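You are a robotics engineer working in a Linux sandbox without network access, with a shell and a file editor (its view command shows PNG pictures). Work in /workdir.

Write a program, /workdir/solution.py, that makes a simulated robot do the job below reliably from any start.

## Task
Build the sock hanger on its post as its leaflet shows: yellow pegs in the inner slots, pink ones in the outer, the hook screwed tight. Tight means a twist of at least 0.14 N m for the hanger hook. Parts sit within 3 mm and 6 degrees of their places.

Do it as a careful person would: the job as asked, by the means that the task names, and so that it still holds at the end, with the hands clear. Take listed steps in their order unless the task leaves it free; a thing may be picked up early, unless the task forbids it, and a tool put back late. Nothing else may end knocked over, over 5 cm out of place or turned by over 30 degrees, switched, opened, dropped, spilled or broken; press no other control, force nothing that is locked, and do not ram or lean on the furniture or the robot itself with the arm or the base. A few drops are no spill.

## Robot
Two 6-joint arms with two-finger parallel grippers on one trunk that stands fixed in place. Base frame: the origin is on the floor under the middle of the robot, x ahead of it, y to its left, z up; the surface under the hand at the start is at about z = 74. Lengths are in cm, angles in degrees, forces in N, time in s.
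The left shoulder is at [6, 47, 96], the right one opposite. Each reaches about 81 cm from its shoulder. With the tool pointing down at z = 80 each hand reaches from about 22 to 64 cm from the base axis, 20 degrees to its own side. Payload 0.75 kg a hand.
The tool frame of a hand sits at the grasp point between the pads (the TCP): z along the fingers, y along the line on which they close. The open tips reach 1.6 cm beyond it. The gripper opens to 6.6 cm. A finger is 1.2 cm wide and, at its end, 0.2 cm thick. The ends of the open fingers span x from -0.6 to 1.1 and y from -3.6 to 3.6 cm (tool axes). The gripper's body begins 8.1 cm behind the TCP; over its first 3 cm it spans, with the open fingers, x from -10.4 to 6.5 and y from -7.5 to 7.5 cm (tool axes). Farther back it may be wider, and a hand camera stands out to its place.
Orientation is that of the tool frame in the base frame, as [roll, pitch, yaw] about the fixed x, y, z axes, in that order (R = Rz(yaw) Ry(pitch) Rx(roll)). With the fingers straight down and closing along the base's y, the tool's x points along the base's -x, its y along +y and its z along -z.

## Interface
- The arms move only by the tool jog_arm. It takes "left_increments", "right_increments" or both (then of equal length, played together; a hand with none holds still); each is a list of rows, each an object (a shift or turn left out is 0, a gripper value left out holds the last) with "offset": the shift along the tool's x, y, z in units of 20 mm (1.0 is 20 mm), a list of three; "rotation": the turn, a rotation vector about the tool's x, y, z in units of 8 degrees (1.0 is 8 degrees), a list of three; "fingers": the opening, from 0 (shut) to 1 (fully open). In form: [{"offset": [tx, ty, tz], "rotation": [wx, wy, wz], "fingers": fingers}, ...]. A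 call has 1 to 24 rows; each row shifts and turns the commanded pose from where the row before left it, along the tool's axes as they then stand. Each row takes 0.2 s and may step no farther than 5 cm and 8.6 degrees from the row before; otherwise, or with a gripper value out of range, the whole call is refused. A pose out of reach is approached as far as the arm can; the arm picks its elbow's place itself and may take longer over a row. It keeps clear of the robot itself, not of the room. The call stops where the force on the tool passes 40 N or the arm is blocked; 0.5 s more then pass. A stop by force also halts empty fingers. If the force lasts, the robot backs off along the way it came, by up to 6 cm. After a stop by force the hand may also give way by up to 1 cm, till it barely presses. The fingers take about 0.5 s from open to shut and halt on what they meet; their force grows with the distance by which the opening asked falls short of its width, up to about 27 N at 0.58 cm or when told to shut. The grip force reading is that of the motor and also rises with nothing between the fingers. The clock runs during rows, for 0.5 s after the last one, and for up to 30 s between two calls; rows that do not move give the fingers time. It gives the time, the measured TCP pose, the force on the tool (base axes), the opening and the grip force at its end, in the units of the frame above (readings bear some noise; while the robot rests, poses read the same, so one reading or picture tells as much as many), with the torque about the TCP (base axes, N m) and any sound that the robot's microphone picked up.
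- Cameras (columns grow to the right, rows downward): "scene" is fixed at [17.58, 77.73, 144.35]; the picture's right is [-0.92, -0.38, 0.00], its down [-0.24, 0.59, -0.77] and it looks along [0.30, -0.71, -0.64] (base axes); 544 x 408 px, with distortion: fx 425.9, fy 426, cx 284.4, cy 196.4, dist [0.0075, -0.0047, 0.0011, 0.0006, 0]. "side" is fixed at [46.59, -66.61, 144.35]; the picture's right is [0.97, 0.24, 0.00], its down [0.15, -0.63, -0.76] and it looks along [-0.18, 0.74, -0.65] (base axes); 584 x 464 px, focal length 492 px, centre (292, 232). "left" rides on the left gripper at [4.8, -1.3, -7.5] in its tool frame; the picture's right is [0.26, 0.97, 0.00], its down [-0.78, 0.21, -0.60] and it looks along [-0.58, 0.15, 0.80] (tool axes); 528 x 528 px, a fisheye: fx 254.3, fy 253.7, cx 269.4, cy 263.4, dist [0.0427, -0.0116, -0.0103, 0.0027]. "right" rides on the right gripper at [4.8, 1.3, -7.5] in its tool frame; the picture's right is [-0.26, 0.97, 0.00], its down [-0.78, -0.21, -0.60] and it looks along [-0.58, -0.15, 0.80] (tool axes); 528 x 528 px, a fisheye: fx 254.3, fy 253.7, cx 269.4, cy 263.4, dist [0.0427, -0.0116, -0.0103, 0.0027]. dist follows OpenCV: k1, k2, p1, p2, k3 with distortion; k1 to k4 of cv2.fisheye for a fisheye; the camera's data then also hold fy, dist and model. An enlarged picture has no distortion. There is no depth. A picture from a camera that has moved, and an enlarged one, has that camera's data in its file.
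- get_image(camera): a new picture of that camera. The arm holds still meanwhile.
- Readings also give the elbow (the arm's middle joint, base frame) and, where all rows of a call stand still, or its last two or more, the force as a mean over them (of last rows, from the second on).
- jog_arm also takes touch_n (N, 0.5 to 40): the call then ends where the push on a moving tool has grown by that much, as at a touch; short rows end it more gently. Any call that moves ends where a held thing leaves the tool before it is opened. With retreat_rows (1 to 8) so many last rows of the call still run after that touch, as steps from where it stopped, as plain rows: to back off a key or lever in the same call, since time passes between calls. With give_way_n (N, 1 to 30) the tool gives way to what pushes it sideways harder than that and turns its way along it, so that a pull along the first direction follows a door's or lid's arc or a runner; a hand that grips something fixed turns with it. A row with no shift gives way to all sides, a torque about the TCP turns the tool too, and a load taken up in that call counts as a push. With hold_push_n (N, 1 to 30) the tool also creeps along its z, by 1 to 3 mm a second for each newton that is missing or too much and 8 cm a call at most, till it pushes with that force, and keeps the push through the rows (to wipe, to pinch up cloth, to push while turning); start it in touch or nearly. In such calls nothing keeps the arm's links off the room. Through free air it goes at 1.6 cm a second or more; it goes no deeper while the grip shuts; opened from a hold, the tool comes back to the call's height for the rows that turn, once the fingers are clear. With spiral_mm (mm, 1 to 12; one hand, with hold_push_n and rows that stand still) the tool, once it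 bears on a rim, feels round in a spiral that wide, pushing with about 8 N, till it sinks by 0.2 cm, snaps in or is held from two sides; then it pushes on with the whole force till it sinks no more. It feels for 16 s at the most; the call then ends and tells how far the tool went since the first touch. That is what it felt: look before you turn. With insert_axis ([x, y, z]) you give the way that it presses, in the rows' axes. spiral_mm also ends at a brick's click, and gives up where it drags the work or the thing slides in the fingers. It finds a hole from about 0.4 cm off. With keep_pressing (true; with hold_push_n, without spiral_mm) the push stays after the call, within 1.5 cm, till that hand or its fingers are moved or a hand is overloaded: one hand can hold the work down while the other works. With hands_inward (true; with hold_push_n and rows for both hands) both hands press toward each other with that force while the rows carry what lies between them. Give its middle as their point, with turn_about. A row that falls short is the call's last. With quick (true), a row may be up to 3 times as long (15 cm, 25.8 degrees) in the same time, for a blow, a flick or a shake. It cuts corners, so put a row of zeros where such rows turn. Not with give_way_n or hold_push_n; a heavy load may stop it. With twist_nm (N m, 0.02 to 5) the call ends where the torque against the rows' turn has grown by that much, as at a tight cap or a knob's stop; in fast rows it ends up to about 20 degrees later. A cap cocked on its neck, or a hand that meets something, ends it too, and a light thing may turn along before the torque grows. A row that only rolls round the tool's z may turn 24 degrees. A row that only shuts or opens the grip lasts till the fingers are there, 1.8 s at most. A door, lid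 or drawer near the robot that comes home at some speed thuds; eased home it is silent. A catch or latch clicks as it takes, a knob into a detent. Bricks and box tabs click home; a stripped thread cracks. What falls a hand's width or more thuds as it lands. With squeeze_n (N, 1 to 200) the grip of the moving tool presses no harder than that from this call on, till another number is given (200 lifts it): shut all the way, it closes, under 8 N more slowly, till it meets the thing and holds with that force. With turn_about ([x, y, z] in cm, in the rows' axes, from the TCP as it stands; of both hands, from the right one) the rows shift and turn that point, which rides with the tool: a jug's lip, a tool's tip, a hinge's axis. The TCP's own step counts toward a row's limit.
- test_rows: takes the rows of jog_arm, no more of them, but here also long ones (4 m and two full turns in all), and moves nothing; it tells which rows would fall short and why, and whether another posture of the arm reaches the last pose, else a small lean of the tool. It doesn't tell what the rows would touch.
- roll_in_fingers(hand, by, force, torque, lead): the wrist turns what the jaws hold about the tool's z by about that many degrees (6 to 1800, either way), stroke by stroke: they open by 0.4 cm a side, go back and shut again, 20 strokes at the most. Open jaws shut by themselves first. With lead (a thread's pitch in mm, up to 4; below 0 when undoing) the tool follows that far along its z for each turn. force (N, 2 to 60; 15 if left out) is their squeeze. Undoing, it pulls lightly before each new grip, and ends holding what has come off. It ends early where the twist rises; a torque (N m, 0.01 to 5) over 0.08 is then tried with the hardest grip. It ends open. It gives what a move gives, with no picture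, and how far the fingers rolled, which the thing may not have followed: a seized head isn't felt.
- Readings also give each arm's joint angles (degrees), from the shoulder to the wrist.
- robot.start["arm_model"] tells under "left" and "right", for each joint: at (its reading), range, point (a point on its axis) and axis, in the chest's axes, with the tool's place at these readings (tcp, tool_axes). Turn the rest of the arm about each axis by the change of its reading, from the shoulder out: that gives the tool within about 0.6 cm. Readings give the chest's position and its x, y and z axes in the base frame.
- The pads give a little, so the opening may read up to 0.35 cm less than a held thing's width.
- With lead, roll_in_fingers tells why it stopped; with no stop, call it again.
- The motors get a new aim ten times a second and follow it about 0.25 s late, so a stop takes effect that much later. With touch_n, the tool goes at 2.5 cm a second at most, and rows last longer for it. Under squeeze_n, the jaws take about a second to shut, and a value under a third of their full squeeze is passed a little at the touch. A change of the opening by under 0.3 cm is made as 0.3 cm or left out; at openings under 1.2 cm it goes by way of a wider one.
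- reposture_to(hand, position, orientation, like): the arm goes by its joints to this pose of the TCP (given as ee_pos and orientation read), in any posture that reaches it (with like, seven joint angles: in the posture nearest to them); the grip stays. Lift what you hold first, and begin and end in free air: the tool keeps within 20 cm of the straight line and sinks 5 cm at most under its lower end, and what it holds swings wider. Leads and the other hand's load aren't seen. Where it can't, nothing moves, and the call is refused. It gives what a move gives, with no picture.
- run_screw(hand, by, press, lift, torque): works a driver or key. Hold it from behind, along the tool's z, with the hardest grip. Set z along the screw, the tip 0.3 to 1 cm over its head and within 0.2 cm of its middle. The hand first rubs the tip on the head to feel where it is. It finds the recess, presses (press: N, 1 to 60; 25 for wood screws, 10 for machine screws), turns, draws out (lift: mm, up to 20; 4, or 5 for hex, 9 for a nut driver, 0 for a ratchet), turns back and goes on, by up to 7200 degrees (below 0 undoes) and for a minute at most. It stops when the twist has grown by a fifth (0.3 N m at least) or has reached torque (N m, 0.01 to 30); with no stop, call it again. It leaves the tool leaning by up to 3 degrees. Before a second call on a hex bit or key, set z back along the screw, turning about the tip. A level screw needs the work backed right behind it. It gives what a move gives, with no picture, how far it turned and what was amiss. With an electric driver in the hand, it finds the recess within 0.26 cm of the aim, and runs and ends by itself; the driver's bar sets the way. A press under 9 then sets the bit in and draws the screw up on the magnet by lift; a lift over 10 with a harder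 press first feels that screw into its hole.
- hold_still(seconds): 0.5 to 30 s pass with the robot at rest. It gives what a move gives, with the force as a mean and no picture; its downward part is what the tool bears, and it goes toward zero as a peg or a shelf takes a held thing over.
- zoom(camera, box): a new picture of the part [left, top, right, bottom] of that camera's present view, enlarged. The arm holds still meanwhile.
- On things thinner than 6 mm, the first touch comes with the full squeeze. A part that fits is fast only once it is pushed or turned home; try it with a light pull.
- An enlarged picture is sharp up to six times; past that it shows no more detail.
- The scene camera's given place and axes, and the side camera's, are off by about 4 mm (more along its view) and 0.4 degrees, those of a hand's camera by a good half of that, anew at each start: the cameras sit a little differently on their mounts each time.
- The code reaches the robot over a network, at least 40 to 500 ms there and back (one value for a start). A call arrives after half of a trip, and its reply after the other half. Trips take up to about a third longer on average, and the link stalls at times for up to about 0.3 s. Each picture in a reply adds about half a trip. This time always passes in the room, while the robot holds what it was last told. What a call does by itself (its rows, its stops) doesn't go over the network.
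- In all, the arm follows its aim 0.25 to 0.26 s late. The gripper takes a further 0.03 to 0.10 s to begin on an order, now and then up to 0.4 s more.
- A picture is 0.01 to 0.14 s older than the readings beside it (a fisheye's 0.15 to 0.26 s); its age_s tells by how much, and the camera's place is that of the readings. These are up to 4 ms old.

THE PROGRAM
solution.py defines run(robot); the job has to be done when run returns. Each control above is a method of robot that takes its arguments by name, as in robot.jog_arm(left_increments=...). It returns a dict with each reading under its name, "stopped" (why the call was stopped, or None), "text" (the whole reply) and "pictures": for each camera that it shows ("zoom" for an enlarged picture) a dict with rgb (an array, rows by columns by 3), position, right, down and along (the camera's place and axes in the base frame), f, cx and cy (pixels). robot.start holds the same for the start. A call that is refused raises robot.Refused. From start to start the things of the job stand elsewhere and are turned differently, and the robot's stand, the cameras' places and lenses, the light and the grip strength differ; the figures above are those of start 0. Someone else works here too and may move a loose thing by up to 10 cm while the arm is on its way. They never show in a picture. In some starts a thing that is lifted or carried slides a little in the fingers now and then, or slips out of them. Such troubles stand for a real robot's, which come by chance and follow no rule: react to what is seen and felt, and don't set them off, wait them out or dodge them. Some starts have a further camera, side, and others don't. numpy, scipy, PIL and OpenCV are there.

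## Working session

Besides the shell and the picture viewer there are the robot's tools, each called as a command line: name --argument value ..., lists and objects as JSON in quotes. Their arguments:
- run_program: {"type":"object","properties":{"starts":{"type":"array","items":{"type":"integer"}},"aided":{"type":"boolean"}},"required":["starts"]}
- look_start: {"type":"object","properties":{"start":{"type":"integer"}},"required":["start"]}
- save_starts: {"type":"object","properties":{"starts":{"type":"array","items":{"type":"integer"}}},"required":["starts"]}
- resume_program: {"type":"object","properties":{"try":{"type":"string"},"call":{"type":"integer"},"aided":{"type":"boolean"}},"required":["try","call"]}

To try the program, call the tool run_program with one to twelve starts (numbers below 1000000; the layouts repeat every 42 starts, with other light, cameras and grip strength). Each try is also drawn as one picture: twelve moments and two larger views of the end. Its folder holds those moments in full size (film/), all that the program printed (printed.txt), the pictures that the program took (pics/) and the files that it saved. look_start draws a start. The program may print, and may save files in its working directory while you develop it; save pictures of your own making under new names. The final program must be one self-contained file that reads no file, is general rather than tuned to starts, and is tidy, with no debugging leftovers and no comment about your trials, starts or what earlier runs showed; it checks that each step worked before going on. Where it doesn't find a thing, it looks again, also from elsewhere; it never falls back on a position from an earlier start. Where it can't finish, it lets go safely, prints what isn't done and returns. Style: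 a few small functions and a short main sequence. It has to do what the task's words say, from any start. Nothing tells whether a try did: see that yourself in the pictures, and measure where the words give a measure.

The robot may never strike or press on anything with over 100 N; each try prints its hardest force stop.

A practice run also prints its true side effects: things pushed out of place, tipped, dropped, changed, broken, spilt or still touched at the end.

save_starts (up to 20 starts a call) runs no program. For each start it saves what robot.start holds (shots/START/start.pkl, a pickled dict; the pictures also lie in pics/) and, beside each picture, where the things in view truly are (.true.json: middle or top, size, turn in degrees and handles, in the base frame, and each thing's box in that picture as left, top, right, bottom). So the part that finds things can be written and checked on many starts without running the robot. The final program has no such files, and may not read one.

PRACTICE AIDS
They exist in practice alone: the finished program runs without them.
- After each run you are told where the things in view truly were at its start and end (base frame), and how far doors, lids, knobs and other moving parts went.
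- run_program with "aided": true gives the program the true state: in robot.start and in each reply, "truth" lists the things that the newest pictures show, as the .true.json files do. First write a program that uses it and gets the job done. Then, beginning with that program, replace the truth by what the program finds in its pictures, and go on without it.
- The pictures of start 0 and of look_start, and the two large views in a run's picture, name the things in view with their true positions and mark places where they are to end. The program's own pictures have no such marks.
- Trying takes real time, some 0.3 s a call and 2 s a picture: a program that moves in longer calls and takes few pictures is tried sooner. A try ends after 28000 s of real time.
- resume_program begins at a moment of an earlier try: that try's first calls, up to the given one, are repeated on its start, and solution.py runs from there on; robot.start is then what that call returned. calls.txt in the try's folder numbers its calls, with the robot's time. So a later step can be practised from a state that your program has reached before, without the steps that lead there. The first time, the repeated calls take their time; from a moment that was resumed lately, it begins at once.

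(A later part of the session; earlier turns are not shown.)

```bash
cd /workdir && cat src/90_job.py && cat build.py && cat dev/hooks.py 2>/dev/null || find . -name hooks.py; cat dev/x18.py dev/off.py dev/ed.py
```

```text
# ---------------------------------------------------------------- the job

TRIES = 8


def seated(scene, shape):
    return [part for part in scene.parts if part.shape is shape and part.seated]


def free_places(scene, shape):
    """(target, seat, cost) of the places for a kind of part; far ones are to be filled first."""
    if shape is HOOK:
        return [(scene.hub, shift(ARM_TOP * Z) @ turn(yaw * Z), 0) for yaw in range(0, 360, 20)]
    if shape is ARM:
        places = [(scene.hub, turn(yaw * Z), 2.5 * (yaw > 90)) for yaw in range(0, 360, 90)]
    else:
        places = [(arm, shift([SLOTS[shape.colour], 0, ARM_TOP]) @ turn(yaw * Z), 4 * (gap(arm.pose, scene.hub.pose)[1] > 45))
                  for arm in seated(scene, ARM) for yaw in (0, 180)]
    return [(target, seat, cost) for target, seat, cost in places
            if all(norm(apply(target.pose @ seat - part.pose, shape.middle)) > 3 for part in seated(scene, shape))]


def choose(scene, shape, places):
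    """The part to go on with, its chain of holds and its fitting."""
    loose = [part for part in scene.parts if part.shape is shape and not part.seated]
    parts = [hand.held for hand in scene.hands if hand.held] or loose
    if found := parts and plan(scene, parts, places):
        return found
    for hand in scene.hands:
        if hand.held:
            put_down(scene, hand)
    for part in parts:
        scene.forget(part)
    raise Trouble(f'no {NAMES[shape]} can be brought to its place')


def recover(scene):
    """Note what the fingers have lost, put down what can't be made out in them, and look for all that is missing."""
    reply = scene.hands[0].robot.hold_still(seconds=0.5)
    for hand in scene.hands:
        hand.update(reply)
        if hand.held and hand.opening < EMPTY:
            part, hand.held = hand.held, None
            scene.forget(part)
    for hand in scene.hands:
        if hand.held:
            scene.park(scene.other(hand))
            scene.park(hand)
            if not check_grip(scene, hand):
                put_down(scene, hand)
    if not any(hand.held for hand in scene.hands):
        survey(scene)


def persist(scene, step, *args):
    """Do a step; after a trouble, take stock and begin it afresh."""
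    for attempt in range(TRIES):
        try:
            if attempt:
                recover(scene)
            return step(scene, *args)
        except Trouble:
            if attempt == TRIES - 1:
                raise


def bring(scene, shape, places):
    """Take a part of this kind through its chain of holds. Gives the fitting that it is then ready for."""
    for _ in range(7):
        part, chain, fitting = choose(scene, shape, places)
        if chain[0][0].held is not part:
            pick_up(scene, part, *chain[0])
        elif len(chain) > 1:
            hand_over(scene, part, *chain[:2])
        else:
            return fitting
    raise Trouble(f'the {NAMES[shape]} only goes from hand to hand')


def stand_hook(scene):
    """A hook that lies would roll away when the board is jogged."""
    if any(part.shape is HOOK and not stands(HOOK, part.pose) for part in scene.parts):
        spot = turn(45 * Z) @ shift([-11, -24, BOARD_TOP])
        put_down(scene, bring(scene, HOOK, [(scene.hub, spot @ turn(yaw * Z), 0) for yaw in range(0, 360, 20)]).hand)
        survey(scene)


def install(scene, shape):
    """Put one more part of a kind in its place; the hook is also screwed tight."""
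    if len(seated(scene, shape)) < NEEDED[shape]:
        insert(scene, bring(scene, shape, free_places(scene, shape)))
    if shape is HOOK:
        screw(scene, *seated(scene, HOOK))


def get_ready(scene):
    for hand in scene.hands[::-1]:
        scene.park(hand)
    find_hub(scene)
    calibrate(scene)
    scene.hints = list(apply(scene.board, np.array([[0, 25, BOARD_TOP], [-2, -27, BOARD_TOP]])))
    survey(scene)


def withdraw(scene):
    """Put down what is still held and take the hands clear."""
    for hand in scene.hands:
        with contextlib.suppress(Trouble):
            if hand.held:
                put_down(scene, hand)
        with contextlib.suppress(Trouble):
            scene.park(hand)


def run(robot):
    scene = Scene(robot)
    to_do = [shape for shape, count in NEEDED.items() for _ in range(count)]
    try:
        get_ready(scene)
        persist(scene, stand_hook)
        while to_do:
            persist(scene, install, to_do[0])
            to_do.pop(0)
    except (Trouble, robot.Refused) as trouble:
        print(f'Stopped because {trouble}. Not done:', ', '.join(NAMES[shape] for shape in to_do))
    withdraw(scene)
import glob,sys,base64
args=sys.argv[1:]; state=[a for a in args if a.endswith('.pkl')]; args=[a for a in args if a not in state]
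src='\n\n'.join(open(f).read() for f in sorted(glob.glob('src/*.py')))
extra=''.join('\n\n'+open('dev/'+f+'.py').read() for f in args)
if state: extra+='\nimport base64\nSTATE=pickle.loads(base64.b64decode(%r))\n'%base64.b64encode(open(state[0],'rb').read())
open('solution.py','w').write(src+extra); compile(src+extra,'solution.py','exec')
import pickle,time,traceback
np.set_printoptions(precision=2,suppress=True,linewidth=250)
LOG=open('log.txt','w'); DUMP=[]; TRUTH=[None]; NOW=[0.0]
def say(*a): print('%6.1f'%NOW[0],*a,file=LOG,flush=True)
def pp(T): return '%s %s'%(T[:3,3],rotvec(T).round(1))
_jog=Hand.jog
def jog(self,rows,**o):
    r=_jog(self,rows,**o); NOW[0]=self.reply['t']; T=self.pose_at(self.target)
    say(self.name[0],len(rows),o or '','q',self.joints.round(),'p',self.pose[:3,3],'err',self.pose[:3,3]-T[:3,3],'lag',self.aim-self.reading,'F',self.reply[self.name+'_ft_force'],self.reply[self.name+'_moment'],'w',self.opening,r or '')
    if o or r: say('   TEXT',[l for l in self.reply['text'].split('\n') if not any(k in l for k in('_ee_pos','_orientation','_ft_force','_moment','_grip_','_joint angles','_elbow','chest ')) and not l.startswith('t:')])
    return r
Hand.jog=jog
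class Tap:
    def __init__(s,robot): s.__dict__.update(r=robot,n=0,pics=0,start=robot.start,Refused=robot.Refused); TRUTH[0]=robot.start.get('truth')
    def __getattr__(s,k):
        f=getattr(s.r,k)
        def g(**a):
            r=f(**a); s.n+=1
            if r.get('pictures'): s.pics+=1; TRUTH[0]=r.get('truth'); s.last=list(r['pictures'].values())[0]
            return r
        return g
_look=Hand.look
def look(self,points=None):
    v=_look(self,points); v.id=len(DUMP); v.hand=self.name
    DUMP.append(dict(hand=self.name,pic={k:x for k,x in self.robot.last.items() if k!='rgb'},jpg=cv2.imencode('.png',v.rgb)[1],pose=v.pose,mount=self.mount,opening=self.opening,truth=TRUTH[0],call=self.robot.n,t=NOW[0],fits=[]))
    say('LOOK',v.id,self.name,'call',self.robot.n); return v
Hand.look=look
def dump(): pickle.dump(DUMP,open('views.pkl','wb'))
def truth(name): return [t for t in TRUTH[0] or [] if name in t['name']]
def sname(s): return {HUB:'HUB',**{v:'HEAD' for v in HEADS.values()},ARM:'ARM',HOOK:'HOOK',PEGS['yellow']:"PEGS['yellow']",PEGS['pink']:"PEGS['pink']"}.get(s)
LASTFIT=[]
_fit=fit
def fit(view,shape,pose,*a,**k):
    f=_fit(view,shape,pose,*a,**k); LASTFIT.append(f); return f
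_locate=locate
def locate(scene,hand,view,part,*a,**k):
    LASTFIT.clear(); r=_locate(scene,hand,view,part,*a,**k); f=max(LASTFIT,key=lambda f:f.match)
    DUMP[view.id]['fits'].append((sname(part.shape),f.pose,f.match,f.share,inv(view.pose)@part.pose)); T=view.pose@f.pose; m=part.shape.middle
    say('  locate',sname(part.shape),'n',len(LASTFIT),'m %.2f s %.2f'%(f.match,f.share),'mid',apply(T,m),'moved',apply(T,m)-apply(part.pose,m),rotvec(T@inv(part.pose)).round(1),'' if r is not None else 'REJECTED'); return r
SHAPES={'HUB':HUB,'ARM':ARM,'HOOK':HOOK,"PEGS['yellow']":PEGS['yellow'],"PEGS['pink']":PEGS['pink']}
import io
class _P(pickle.Pickler):
    def persistent_id(s,o):
        if isinstance(o,Shape): return 'S'+sname(o)
        if isinstance(o,Tap): return 'robot'
        if isinstance(o,View): return 'view'
        if isinstance(o,Scene): return None
def _state(o): return o.__dict__
def checkpoint(scene,tag='',**extra):
    r=scene.hands[0].robot; allp=[scene.hub]+scene.parts
    def enc(v):
        if isinstance(v,Part): return ('#part',allp.index(v))
        if isinstance(v,Shape): return ('#shape',sname(v))
        if isinstance(v,Hand): return ('#hand',scene.hands.index(v))
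        if isinstance(v,Grasp): return ('#grasp',dict(v.__dict__))
        if isinstance(v,(list,tuple)): return ('#seq',type(v)==list,[enc(x) for x in v])
        if isinstance(v,dict): return ('#dict',[(enc(k),enc(x)) for k,x in v.items()])
        return v
    E=lambda o,skip=():{k:enc(v) for k,v in o.__dict__.items() if k not in skip}
    st=dict(parts=[E(p) for p in allp],hands=[E(h,('robot','lens','reply')) for h in scene.hands],lens=[{k:x for k,x in h.lens.__dict__.items() if k not in('rgb','image','masks','screens')} for h in scene.hands],scene=E(scene,('hands','hub','parts')),extra={k:enc(v) for k,v in extra.items()},n=r.n)
    pickle.dump(st,open('state_%d.pkl'%r.n,'wb')); say('CHECKPOINT',r.n,tag)
def restore(robot,st):
    scene=Scene.__new__(Scene); robot.n=st['n']; allp=[Part.__new__(Part) for _ in st['parts']]; scene.hands=[Hand.__new__(Hand) for _ in range(2)]
    def dec(v):
        if isinstance(v,tuple) and v and isinstance(v[0],str):
            if v[0]=='#part': return allp[v[1]]
            if v[0]=='#shape': return SHAPES[v[1]]
            if v[0]=='#hand': return scene.hands[v[1]]
            if v[0]=='#grasp': g=Grasp.__new__(Grasp); g.__dict__.update(v[1]); return g
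            if v[0]=='#seq': return (list if v[1] else tuple)(dec(x) for x in v[2])
            if v[0]=='#dict': return {dec(k):dec(x) for k,x in v[1]}
        return v
    for o,d in zip(allp+scene.hands+[scene],st['parts']+st['hands']+[st['scene']]): o.__dict__.update({k:dec(v) for k,v in d.items()})
    scene.hub,scene.parts=allp[0],allp[1:]; scene.hub.seated,scene.hub.play=True,1.5
    for h in scene.hands: h.__dict__.setdefault('grasp',None)
    scene.__dict__.setdefault('hints',[])
    for h,l in zip(scene.hands,st['lens']):
        h.robot=robot; h.lens=View.__new__(View); h.lens.__dict__.update(l,rgb=np.zeros((528,528,3),np.uint8)); h.update(robot.start)
    return scene,{k:dec(v) for k,v in st['extra'].items()}
STATE=None; LASTPART=[None]
_flook=Fitting.look
def flook(self):
    r=_flook(self); rel=inv(self.goal)@self.hand.held.pose
    say('FIT past',r[0],'h %.2f'%r[1],'rot',rotvec(rel).round(1),'F',self.hand.reply[self.hand.name+'_ft_force'],'goal',self.goal[:3,3],rotvec(inv(self.target.pose@self.seat)@self.goal).round(1)); return r
Fitting.look=flook
def traced(name,show=lambda r:r,owner=None):
    g=getattr(owner,name) if owner else globals()[name]
    def f(*a,**k):
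        t0=time.process_time()
        try: r=g(*a,**k)
        except Trouble as t: say('STEP',name,'TROUBLE',t); raise
        say('STEP',name,show(r),'cpu %.1f'%(time.process_time()-t0)); return r
    setattr(owner,name,f) if owner else globals().__setitem__(name,f)
def gname(h,g):
    p=apply(g.pose,TIP); return '%s tip%s z%s x%s w%.1f'%(h.name[0],p.round(1),g.pose[:3,2].round(1),g.pose[:3,0].round(1),g.width)
def showplan(r):
    part,chain,f=r; LASTPART[0]=part; return '%s %s | %s | cost %.1f seat %s entry %s'%(sname(part.shape),apply(part.pose,part.shape.middle).round(1),' > '.join(gname(*h) for h in chain),f.cost,apply(f.goal,part.shape.middle).round(1),f.toward)
traced('choose',showplan)
for n in ('pick_up','hand_over','insert','recover','stroke','screw','survey','put_down'): traced(n)
for n in ('enter','push','inspect'): traced(n,owner=Fitting)
_identify=identify
def identify(scene,view,shape,spot):
    LASTFIT.clear(); t0=time.process_time(); r=_identify(scene,view,shape,spot); d=DUMP[-1]; fs=sorted(LASTFIT,key=lambda f:-f.match)
    f=fs[0] if r is None else min(fs,key=lambda f:sum(gap(d['pose']@f.pose,r)))
    d['fits'].append((sname(shape),f.pose,f.match,f.share,None)); d['spot']=spot; d['board']=scene.board; d['known']=[(sname(p.shape),p.pose) for p in scene.parts]; d['ok']=r is not None
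    T=d['pose']@f.pose; c=apply(T,shape.middle); ts=truth({ARM:'hanger arm',HOOK:'hook'}.get(shape,shape.colour+' peg')); t=min(ts,key=lambda t:norm(c-t['centre']),default=None)
    say('IDENT',len(DUMP)-1,sname(shape),'m %.2f s %.2f'%(f.match,f.share),c,'tilt %.0f'%angle(T[:3,2],Z),'OK' if r is not None else 'NONE','true',t and (c-t['centre'],t['tilt']),'cpu %.1f'%(time.process_time()-t0)); return r
def true_all():
    return {t['name']+str(t['centre']):t for d in DUMP for t in d['truth'] or []}

_ud=upside_down
def upside_down(view,pose):
    r=_ud(view,pose)
    if r: say('STEP FLIPPED view',getattr(view,'id',None))
    return r
def report(scene): return ''.join(str(len(seated(scene,s))) for s in NEEDED)
_run=run; SC=[None]
_install=install
def install(scene,shape):
    _install(scene,shape); part=LASTPART[0]
    if part: say('STEP truth',[(t['name'][:10],t['centre'],t['tilt']) for t in TRUTH[0] or [] if norm(t['centre']-apply(part.pose,shape.middle))<3.5])
    checkpoint(scene,NAMES[shape])
_ready=get_ready
def get_ready(scene):
    SC[0]=scene; _ready(scene); say('STEP missing',[sname(s) for s in missing(scene)]); checkpoint(scene,'survey')
_stand=stand_hook
def stand_hook(scene): _stand(scene); checkpoint(scene,'stood')
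def run(robot):
    robot=Tap(robot); t0=time.time()
    try:
        if STATE:
            scene,_=restore(robot,STATE); SC[0]=scene
            if not any(p.seated for p in scene.parts): persist(scene,stand_hook)
            for shape,count in NEEDED.items():
                for _ in range(count-len(seated(scene,shape))): persist(scene,install,shape)
            withdraw(scene)
        else: _run(robot)
    except Exception as e: say(traceback.format_exc()); print('EXC',repr(e)[:80],end=' ')
    finally: print(report(SC[0]),'cpu %.0f real %.0f'%(time.process_time(),time.time()-t0)); dump()
exec(open('dev/u11.py').read().split("if __name__")[0])
def views(run): return pickle.load(open(run+'/views.pkl','rb'))
def load(d):
    v=View({**d['pic'],'rgb':cv2.imdecode(d['jpg'],1)}); v.pose=d['pose']; return v
def sub(f,a,b,n=1):
    f='/workdir/src/'+[x for x in __import__('os').listdir('/workdir/src') if x.startswith(f)][0] if f[0].isdigit() else f
    s=open(f).read(); assert s.count(a)>=1,(f,a); open(f,'w').write(s.replace(a,b) if n==0 else s.replace(a,b,n))
```

```bash
cd /workdir && cat dev/u11.py; echo ----; cat dev/st.py; echo ----; cat dev/endcheck.py; echo ----; cat dev/w6.py; echo; cat dev/seg.sh; du -sh runs; df -h . | tail -1
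```

```text
# offline planning on surveyed states
exec(open('dev/env.py').read())
import os; os.chdir('/tmp'); exec(open('/workdir/dev/hooks.py').read()); os.chdir('/workdir')
def say(*a): print(' '.join(' '.join(map(str,a)).split()).replace('[ ','[').replace(' ]',']'),flush=True)
def offline(f):
    st=pickle.load(open(f,'rb')); s=int(f.split('start')[1].split('/')[0])
    class R: start=pickle.load(open(f'shots/{s%42}/start.pkl','rb'))
    sc,ex=restore(R,st)
    for h in sc.hands: h.joints=h.target=h.home; h.pose=h.pose_at(h.home)
    sc.parts=[p if p.seated else new_part(sc,p.shape,p.pose) for p in sc.parts]
    return sc
def first_state(run): return min(glob.glob(run+'/state_*.pkl'),key=lambda f:int(f.split('_')[-1][:-4]))
if __name__=='__main__':
  for s in eval(sys.argv[1]):
    sc=offline(first_state(sorted(r for r in glob.glob(f'runs/*_start{s}') if glob.glob(r+'/state_*.pkl') and r>='runs/020' and (r.startswith('runs/020') or 'STEP missing' in open(r+'/log.txt').read()))[-1])); print('START',s,sc.hub.pose[:3,3])
    for shape in ([ARM]*4+[HOOK]+[PEGS['yellow']]*4+[PEGS['pink']]*4)[:int(sys.argv[2]) if sys.argv[2:] else 13]:
        try: part,chain,f=choose(sc,shape,free_places(sc,shape))
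        except Trouble: continue
        part.pose,part.seated=f.goal,True
----
# compact story of runs
import re,sys,glob
for r in sys.argv[1:]:
  for f in sorted(glob.glob(r+'/log.txt'),key=lambda f:int(re.search(r'start(\d+)',f)[1])):
    out=[]; last=None
    for l in open(f):
        m=re.match(r'\s*([\d.]+) STEP (\w+) (.*)',l)
        if not m:
            if re.match(r'\w*(Error|Refused)',l): out.append('!!'+l.strip()[:80])
            continue
        t,k,rest=m.groups(); t=int(float(t))
        if 'TROUBLE' in rest:
            msg='[%d %s:%s]'%(t,k,rest[8:].replace('the ','')[:34])
            if rest==last and k=='choose': continue
            out.append(msg); last=rest
        elif k=='choose': cur=rest.split()[0].replace("PEGS['",'')[0].upper(); last=None
        elif k=='pick_up': out.append(' '+cur)
        elif k=='hand_over': out.append('>')
        elif k=='enter': out.append('+' if 'True' in rest else '-')
        elif k=='inspect': v=rest.split()[0]; out.append('(None)' if v=='None' else '(%.1f)'%float(v) if abs(float(v))>0.35 else '')
        elif k=='stroke': out.append('T' if 'True' in rest else 's')
        elif k=='put_down': out.append('v')
        elif k=='FLIPPED': out.append('F')
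        elif k=='missing': out.append(rest.strip('[]'))
    print(f.split('/')[1],''.join(out),'t=%d'%t)
----
import pickle,sys,glob,numpy as np,re
for r in sys.argv[1:]:
  for f in sorted(glob.glob(r+'/views.pkl')):
    D=pickle.load(open(f,'rb')); T=D[-1]['truth'] or []
    hub=[t for t in T if 'hub' in t['name']]
    if not hub: continue
    hub=hub[0]; c=np.array(hub['centre']); out=[]
    for name,R in(('hanger arm',8.15),('pink peg',13.2)):
        o=[]
        for t in T:
            if t['name']==name and t['centre'][2]>82.8:
                d=np.array(t['centre'])-c; a=(np.degrees(np.arctan2(d[1],d[0]))-hub['yaw']+45)%90-45
                o.append('%.2f(%+.0f)'%(np.radians(a)*R,(t['yaw']-hub['yaw']+45)%90-45))
        out.append(' '.join(o))
    print(f.split('/')[1],hub['yaw'],hub['tilt'],' | '.join(out))
----
exec(open('dev/off.py').read())
ims=[]
for s in eval(sys.argv[1]):
    r=f'runs/034_start{s}'; sc=offline(first_state(r)); D=views(r); n=0; sc.parts=[]
    for d in D:
        if d['pic'].get('model')=='fisheye' and d['opening']<1.5 and d['hand']=='left' and n<6:
            v=load(d); n+=1; h=sc.hands[0]; h.opening=d['opening']; screen(sc,h,v,None)
            x,y=np.meshgrid(np.arange(-30,30,.2),np.arange(-15,55,.2))
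            pts=apply(inv(v.pose),np.dstack([x+sc.board[0,3],y+sc.board[1,3],np.full_like(x,sc.board[2,3]+BOARD_TOP+1.2)])); px=v.project(pts)
            im=sample(v.rgb,px)[...,::-1]*v.inside(px)[...,None]; m=sample(v.hidden,px)
            im=np.ascontiguousarray(im.astype(np.uint8)); im[m>.5]=im[m>.5]//2+np.uint8([80,0,0])
            for size,p in blobs(v,'white',sc.board[2,3]+BOARD_TOP+1.2,np.array([[-24,26],[-55,55]])+sc.board[:2,3:]):
                if size>2.8:
                    c=(int((p[0]-sc.board[0,3]+30)/.2),int((p[1]-sc.board[1,3]+15)/.2)); cv2.circle(im,c,5,(0,0,255),-1); cv2.putText(im,'%.0f'%size,c,0,.6,(0,255,0),2)
            label(im,'s%d t%.0f'%(s,d['t'])); ims.append(im)
sheet(ims,6)

#!/bin/bash
# usage: seg.sh RUN t0 t1 [exclude] [width]
awk -v a=$2 -v b=$3 '$1+0>=a && $1+0<=b' $1/log.txt | grep -vE "${4:-XXXX}" | sed -e 's/ \+/ /g' -e 's/\[ /[/g' -e 's/ \]/]/g' -e 's/ lag \[[^]]*\]//' | cut -c1-${5:-170}
4.1G	runs
/dev/vda        252G  5.8G   76G   8% /
```

```bash
cd /workdir && python dev/endcheck.py 'runs/034*'; grep -h "IDENT" runs/034*/log.txt | awk '{print $4, ($0 ~ / OK /)?"OK":"NONE"}' | sort | uniq -c
```

```text
034_start0 -45.0 3 -0.00(+0) -0.07(+0) -0.00(+0) | 
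034_start10 -46.0 0 -0.21(-2) 0.28(+3) -0.14(-1) -0.21(-2) | 0.58(+6) -0.20(-1) -0.48(-2) -0.41(-2)
034_start17 -47.0 2 0.07(+0) -0.49(-4) 0.21(+2) -0.14(-1) | 
034_start2 -43.0 0 -0.36(-3) -0.14(-2) -0.00(+0) -0.14(-1) | -0.18(-1) 0.10(+0) -0.60(-2) -0.39(-2)
034_start24 -44.0 0 0.07(+1) 0.21(+2) 0.21(+2) -0.21(-2) | -0.44(-2) 0.34(+2) 0.47(+2) 0.12(+3)
034_start26 -43.0 0 -0.28(-3) 0.28(+2) -0.21(-2) -0.14(+0) | -0.04(+0) -0.32(-2) 0.46(+2) -0.46(-3)
034_start40 -45.0 0 -0.28(-2) -0.21(-2) 0.21(+2) -0.35(-3) | -0.49(-2) -0.43(-2) 0.35(+2) -0.57(-3)
034_start5 -43.0 0 -0.00(+0) -0.21(-2) -0.00(+0) 0.07(+0) | 
034_start8 -45.0 0 -0.21(-1) -0.07(+0) 0.35(+2) 0.28(+3) | -0.28(-1) 0.57(+3) 0.50(+2) -0.14(+0)
    179 ARM NONE
     40 ARM OK
      1 HOOK NONE
     19 HOOK OK
      1 PEGS['pink'] NONE
     40 PEGS['pink'] OK
      3 PEGS['yellow'] NONE
     45 PEGS['yellow'] OK
```

```bash
cd /workdir && python dev/st.py 'runs/034*'; grep -h "TEXT" runs/03[0-4]*/log.txt | sed -e 's/^ *[0-9.]* *//' -e 's/[0-9.-]\+/N/g' | cut -c1-330 | sort | uniq -c | sort -rn | head -14
```

```text
034_start0 'ARM' A+ A>+ A+[429 choose:no arm can be brought to its place] t=1030
034_start2 'ARM' Hv A>>+ A+ A>+ A>+ H+sssssssT Y+ Y+ Y+ Y>+ P+ P+ P+ P>+ t=1515
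034_start5  Hv A+ A>+ A+ A>>>+ H+(0.4)ssssssT Y+ Y+ Y+ Y>v[1258 choose:no yellow peg can be brought to it][1275 pick_up:there is no room to take yellow pe] Y[1310 hand_over:left hand was stopped: stopped in ][1331 pick_up:there is no room to take yellow pe][1331 choose:no yellow peg can be brought to it] t=1357
034_start8 'ARM' Hv A>+ A>>+ A>+ A>>---[811 insert:arm doesn't go in]-+ H+(0.4)sssssssT Y+ Y+ Y+ Y>+ P+ P+ P+ P>+ t=1652
034_start10  Hv A+ A+ A>-+ A>+ H+(0.4)sssssssT Y+ Y+ Y+ Y>+ P+ P+ P+ P>+ t=1639
034_start17  Hv A>>+ A+[489 pick_up:left hand meets something] A>+ A+ H+(0.4)sssssssT Y+ Y+ Y+ Y>+[1118 insert:left hand can't go straight there][1121 pick_up:left hand finds no free way][1131 pick_up:left hand finds no free way][1141 pick_up:left hand finds no free way][1150 pick_up:left hand finds no free way][1159 pick_up:left hand finds no free way][1168 pick_up:left hand finds no free way][1177 pick_up:left hand finds no free way] t=1177
034_start21 F'ARM' Hv A+ A+ A>+[665 choose:no arm can be brought to its place] t=1361
034_start24 'ARM' Hv A---[668 insert:arm doesn't go in]+ A+ A+ A>+ H+ss[1074 stroke:hook isn't to be seen on hub][1074 screw:hook isn't to be seen on hub]ssssT Y+ Y+ Y+ Y>+ P+ P+(-0.4) P>+ P>+ t=1938
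034_start26 'ARM' Hv A>>+ A+ A>+ A>+ H+(0.4)sssssssT Y+ Y+ Y+ Y>+ P+ P+ P+ P>>>+ t=1634
034_start40  Hv A>+ A[449 hand_over:arm isn't where it was]v A+ A>>+ A>>+ H+(0.4)sssssssT Y+ Y+ Y+ Y>+ P+ P+ P+ P>+ t=1793
    190 TEXT ['left_mean force: [N, N, N]', 'right_mean force: [N, N, N]', "left joints allow a turn about the tool's z of: [N, N]"]
    129 TEXT ['left_mean force: [N, N, N]', 'right_mean force: [N, N, N]', "right joints allow a turn about the tool's z of: [N, N]"]
     13 TEXT ["left joints allow a turn about the tool's z of: [N, N]", 'stopped in row N (left hand): the torque grew by the amount asked; the commanded pose is now the measured one']
      7 TEXT ["right joints allow a turn about the tool's z of: [N, N]", 'stopped in row N (right hand): the torque grew by the amount asked; the commanded pose is now the measured one']
      6 TEXT ["left joints allow a turn about the tool's z of: [N, N]", 'stopped in row N (left hand): the held thing left the tool; the commanded pose is now the measured one']
      5 TEXT ["right joints allow a turn about the tool's z of: [N, N]", 'stopped in row N (right hand): the held thing left the tool; the commanded pose is now the measured one']
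```

```bash
cd /workdir && dev/seg.sh runs/034_start5 1296 1312 "LOOK|locate" 260; echo; dev/seg.sh runs/034_start17 1100 1121 "LOOK|locate" 200; grep -n "short\|reach" runs/034_start5/calls.txt | head -5; sed -n 100,102p runs/034_start5/calls.txt | cut -c1-300
```

```text
1296.3 l 4 q [-27. 40. 87. -9. 54. -85.] p [47.22 22.7 77.05] err [-0.5 0.1 0.01] F [5.8, -2.0, -1.5] [0.02, 0.1, -0.04] w 3.83 
1297.7 l 3 q [-27. 40. 87. -9. 54. -85.] p [47.25 22.69 77.08] err [-0.47 0.09 0.04] F [0.0, 0.8, -1.2] [0.08, 0.1, 0.0] w 3.83 
1299.1 l 3 q [-27. 40. 86. -10. 53. -85.] p [47.8 22.55 77.35] err [0.08 -0.04 0.31] F [-2.0, 1.6, 0.2] [0.04, 0.04, -0.06] w 3.83 
1300.4 l 3 q [-27. 40. 86. -10. 53. -85.] p [48. 22.44 77.54] err [0.28 -0.16 0.5] F [-4.5, 2.1, 1.0] [-0.01, -0.14, 0.03] w 3.83 
1301.6 l 1 q [-27. 40. 86. -10. 53. -85.] p [48.08 22.42 77.53] err [0.36 -0.18 0.49] F [0.7, 0.1, 0.8] [0.04, 0.09, -0.06] w 2.09 
1303.8 l 7 q [-27. 37. 85. -9. 59. -86.] p [47.8 22.55 80.65] err [0.08 -0.04 -0.39] F [-0.2, 1.2, -3.1] [-0.05, -0.07, 0.04] w 2.09 
1303.8 STEP pick_up None cpu 1.2
1303.8 STEP choose PEGS['yellow'] [46.2 19.3 78.5] | l tip[-0. 0.6 0.8] z[-0. -1. -0.1] x[0. 0.1 -1.] w2.2 > r tip[-0.4 0. -2.4] z[-1. 0. -0.] x[-0. 0. 1.] w1.0 > l tip[0. 0.2 -0.1] z[0. 0.3 -1.] x[0. -1. -0.3] w2.2 | cost 4.1 seat [51. 7.1 83.2] entry [-0. -1
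1307.5 l 3 q [-23. 36. 78. -9. 67. -83.] p [50.81 25.11 85.2] err [0.16 0.2 -0.42] F [0.8, -0.1, -3.0] [-0.07, -0.1, 0.01] w 2.09 
1310.1 l 28 q [-37. 31. 76. -3. 68. -29.] p [46.52 15.45 90.25] err [0. 0. 0.] F [0.7, 0.0, -2.8] [-0.06, -0.04, 0.03] w 0.0 stopped in row 9 (left hand): the held thing left the tool; the commanded pose is now the measured one
1310.1 TEXT ["left joints allow a turn about the tool's z of: [200.0, -140.0]", 'stopped in row 9 (left hand): the held thing left the tool; the commanded pose is now the measured one']
1310.1 STEP hand_over TROUBLE the left hand was stopped: stopped in row 9 (left hand): the held thing left the tool; the commanded pose is now the measured one

1101.6 l 5 q [-48. 53. 46. 12. 40. -16.] p [54.98 -3.51 89.82] err [-0.03 -0.05 0.39] F [-4.9, 6.0, 1.7] [-0.06, -0.14, -0.02] w 1.6 
1103.4 l 6 q [-48. 55. 42. 11. 42. -15.] p [55.38 -3.87 89.36] err [-0.1 0.04 -0.06] F [-6.5, 7.7, 0.0] [-0.04, -0.11, -0.02] w 1.6 
1103.4 FIT past [-0.13] h -0.90 rot [12.2 -0.4 12.2] F [-6.5, 7.7, 0.0] goal [55.43 -3.81 85.59] [0.6 -0.4 -0.9]
1106.2 l 6 q [-45. 58. 36. -6. 46. 8.] p [55.77 -4.3 89.47] err [-0.15 0.06 0.01] F [-9.1, 9.1, 0.5] [0.0, 0.0, 0.02] w 1.6 
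1106.2 FIT past [-0.22] h -0.70 rot [12. 1.3 -4.9] F [-9.1, 9.1, 0.5] goal [55.79 -4.22 85.48] [0.1 -0.4 -4.6]
1109.3 l 7 q [-46. 68. 17. 2. 57. -1.] p [56.33 -5.11 89.4] err [-0.15 0.02 0.03] F [-5.8, 4.9, 2.1] [0.04, 0.12, -0.04] w 1.6 
1109.3 FIT past [-0.25] h -0.73 rot [18.2 -0.1 2.3] F [-5.8, 4.9, 2.1] goal [55.95 -4.4 85.52] [1.4 -0. -6.2]
1113.7 l 14 q [-45. 50. 63. -17. 11. 17.] p [55.73 -4.08 88.16] err [-0.03 0.09 -0.41] F [4.7, -3.7, -1.4] [0.14, 0.1, 0.01] w 1.6 
1113.7 FIT past [-0.36] h -1.83 rot [5.2 0. -2.7] F [4.7, -3.7, -1.4] goal [55.98 -4.36 85.41] [1.2 0.7 -3.8]
1113.7 STEP enter True cpu 4.5
1116.2 l 5 q [-46. 50. 67. -32. 0. 31.] p [55.66 -3.94 87.46] err [-0.04 0.07 -0.06] F [-0.5, 3.4, 1.5] [0.13, 0.2, -0.04] w 1.6 
1116.2 FIT past [-0.17] h -2.47 rot [0.9 0.1 0.2] F [-0.5, 3.4, 1.5] goal [55.98 -4.36 85.41] [1.2 0.7 -3.8]
1116.2 STEP push None cpu 0.9
1118.0 l 1 q [-46. 50. 68. -31. 0. 30.] p [55.63 -3.91 87.42] err [-0.03 0.03 -0.04] F [0.2, 1.0, -0.5] [-0.01, -0.07, 0.0] w 1.6 
1118.8 l 1 q [-46. 50. 68. -32. 1. 31.] p [55.62 -3.92 87.42] err [-0.04 0.02 -0.04] F [-0.7, -0.2, -0.5] [0.02, -0.05, 0.0] w 3.08 
1118.8 STEP insert TROUBLE the left hand can't go straight there
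1118.8 STEP survey None cpu 0.0
1118.8 STEP recover None cpu 0.0
1118.8 STEP choose PEGS['yellow'] [55.9 -4.2 86.4] | l tip[0. -0.1 -2.5] z[0. -0.8 -0.6] x[0. 0.6 -0.8] w1.5 | cost 4.0 seat [56. -4.4 83.1] entry [-0. -1. -0.] cpu 0.5
100 249.9 s jog_arm
101 250.2 s get_image
102 251.5 s zoom
```

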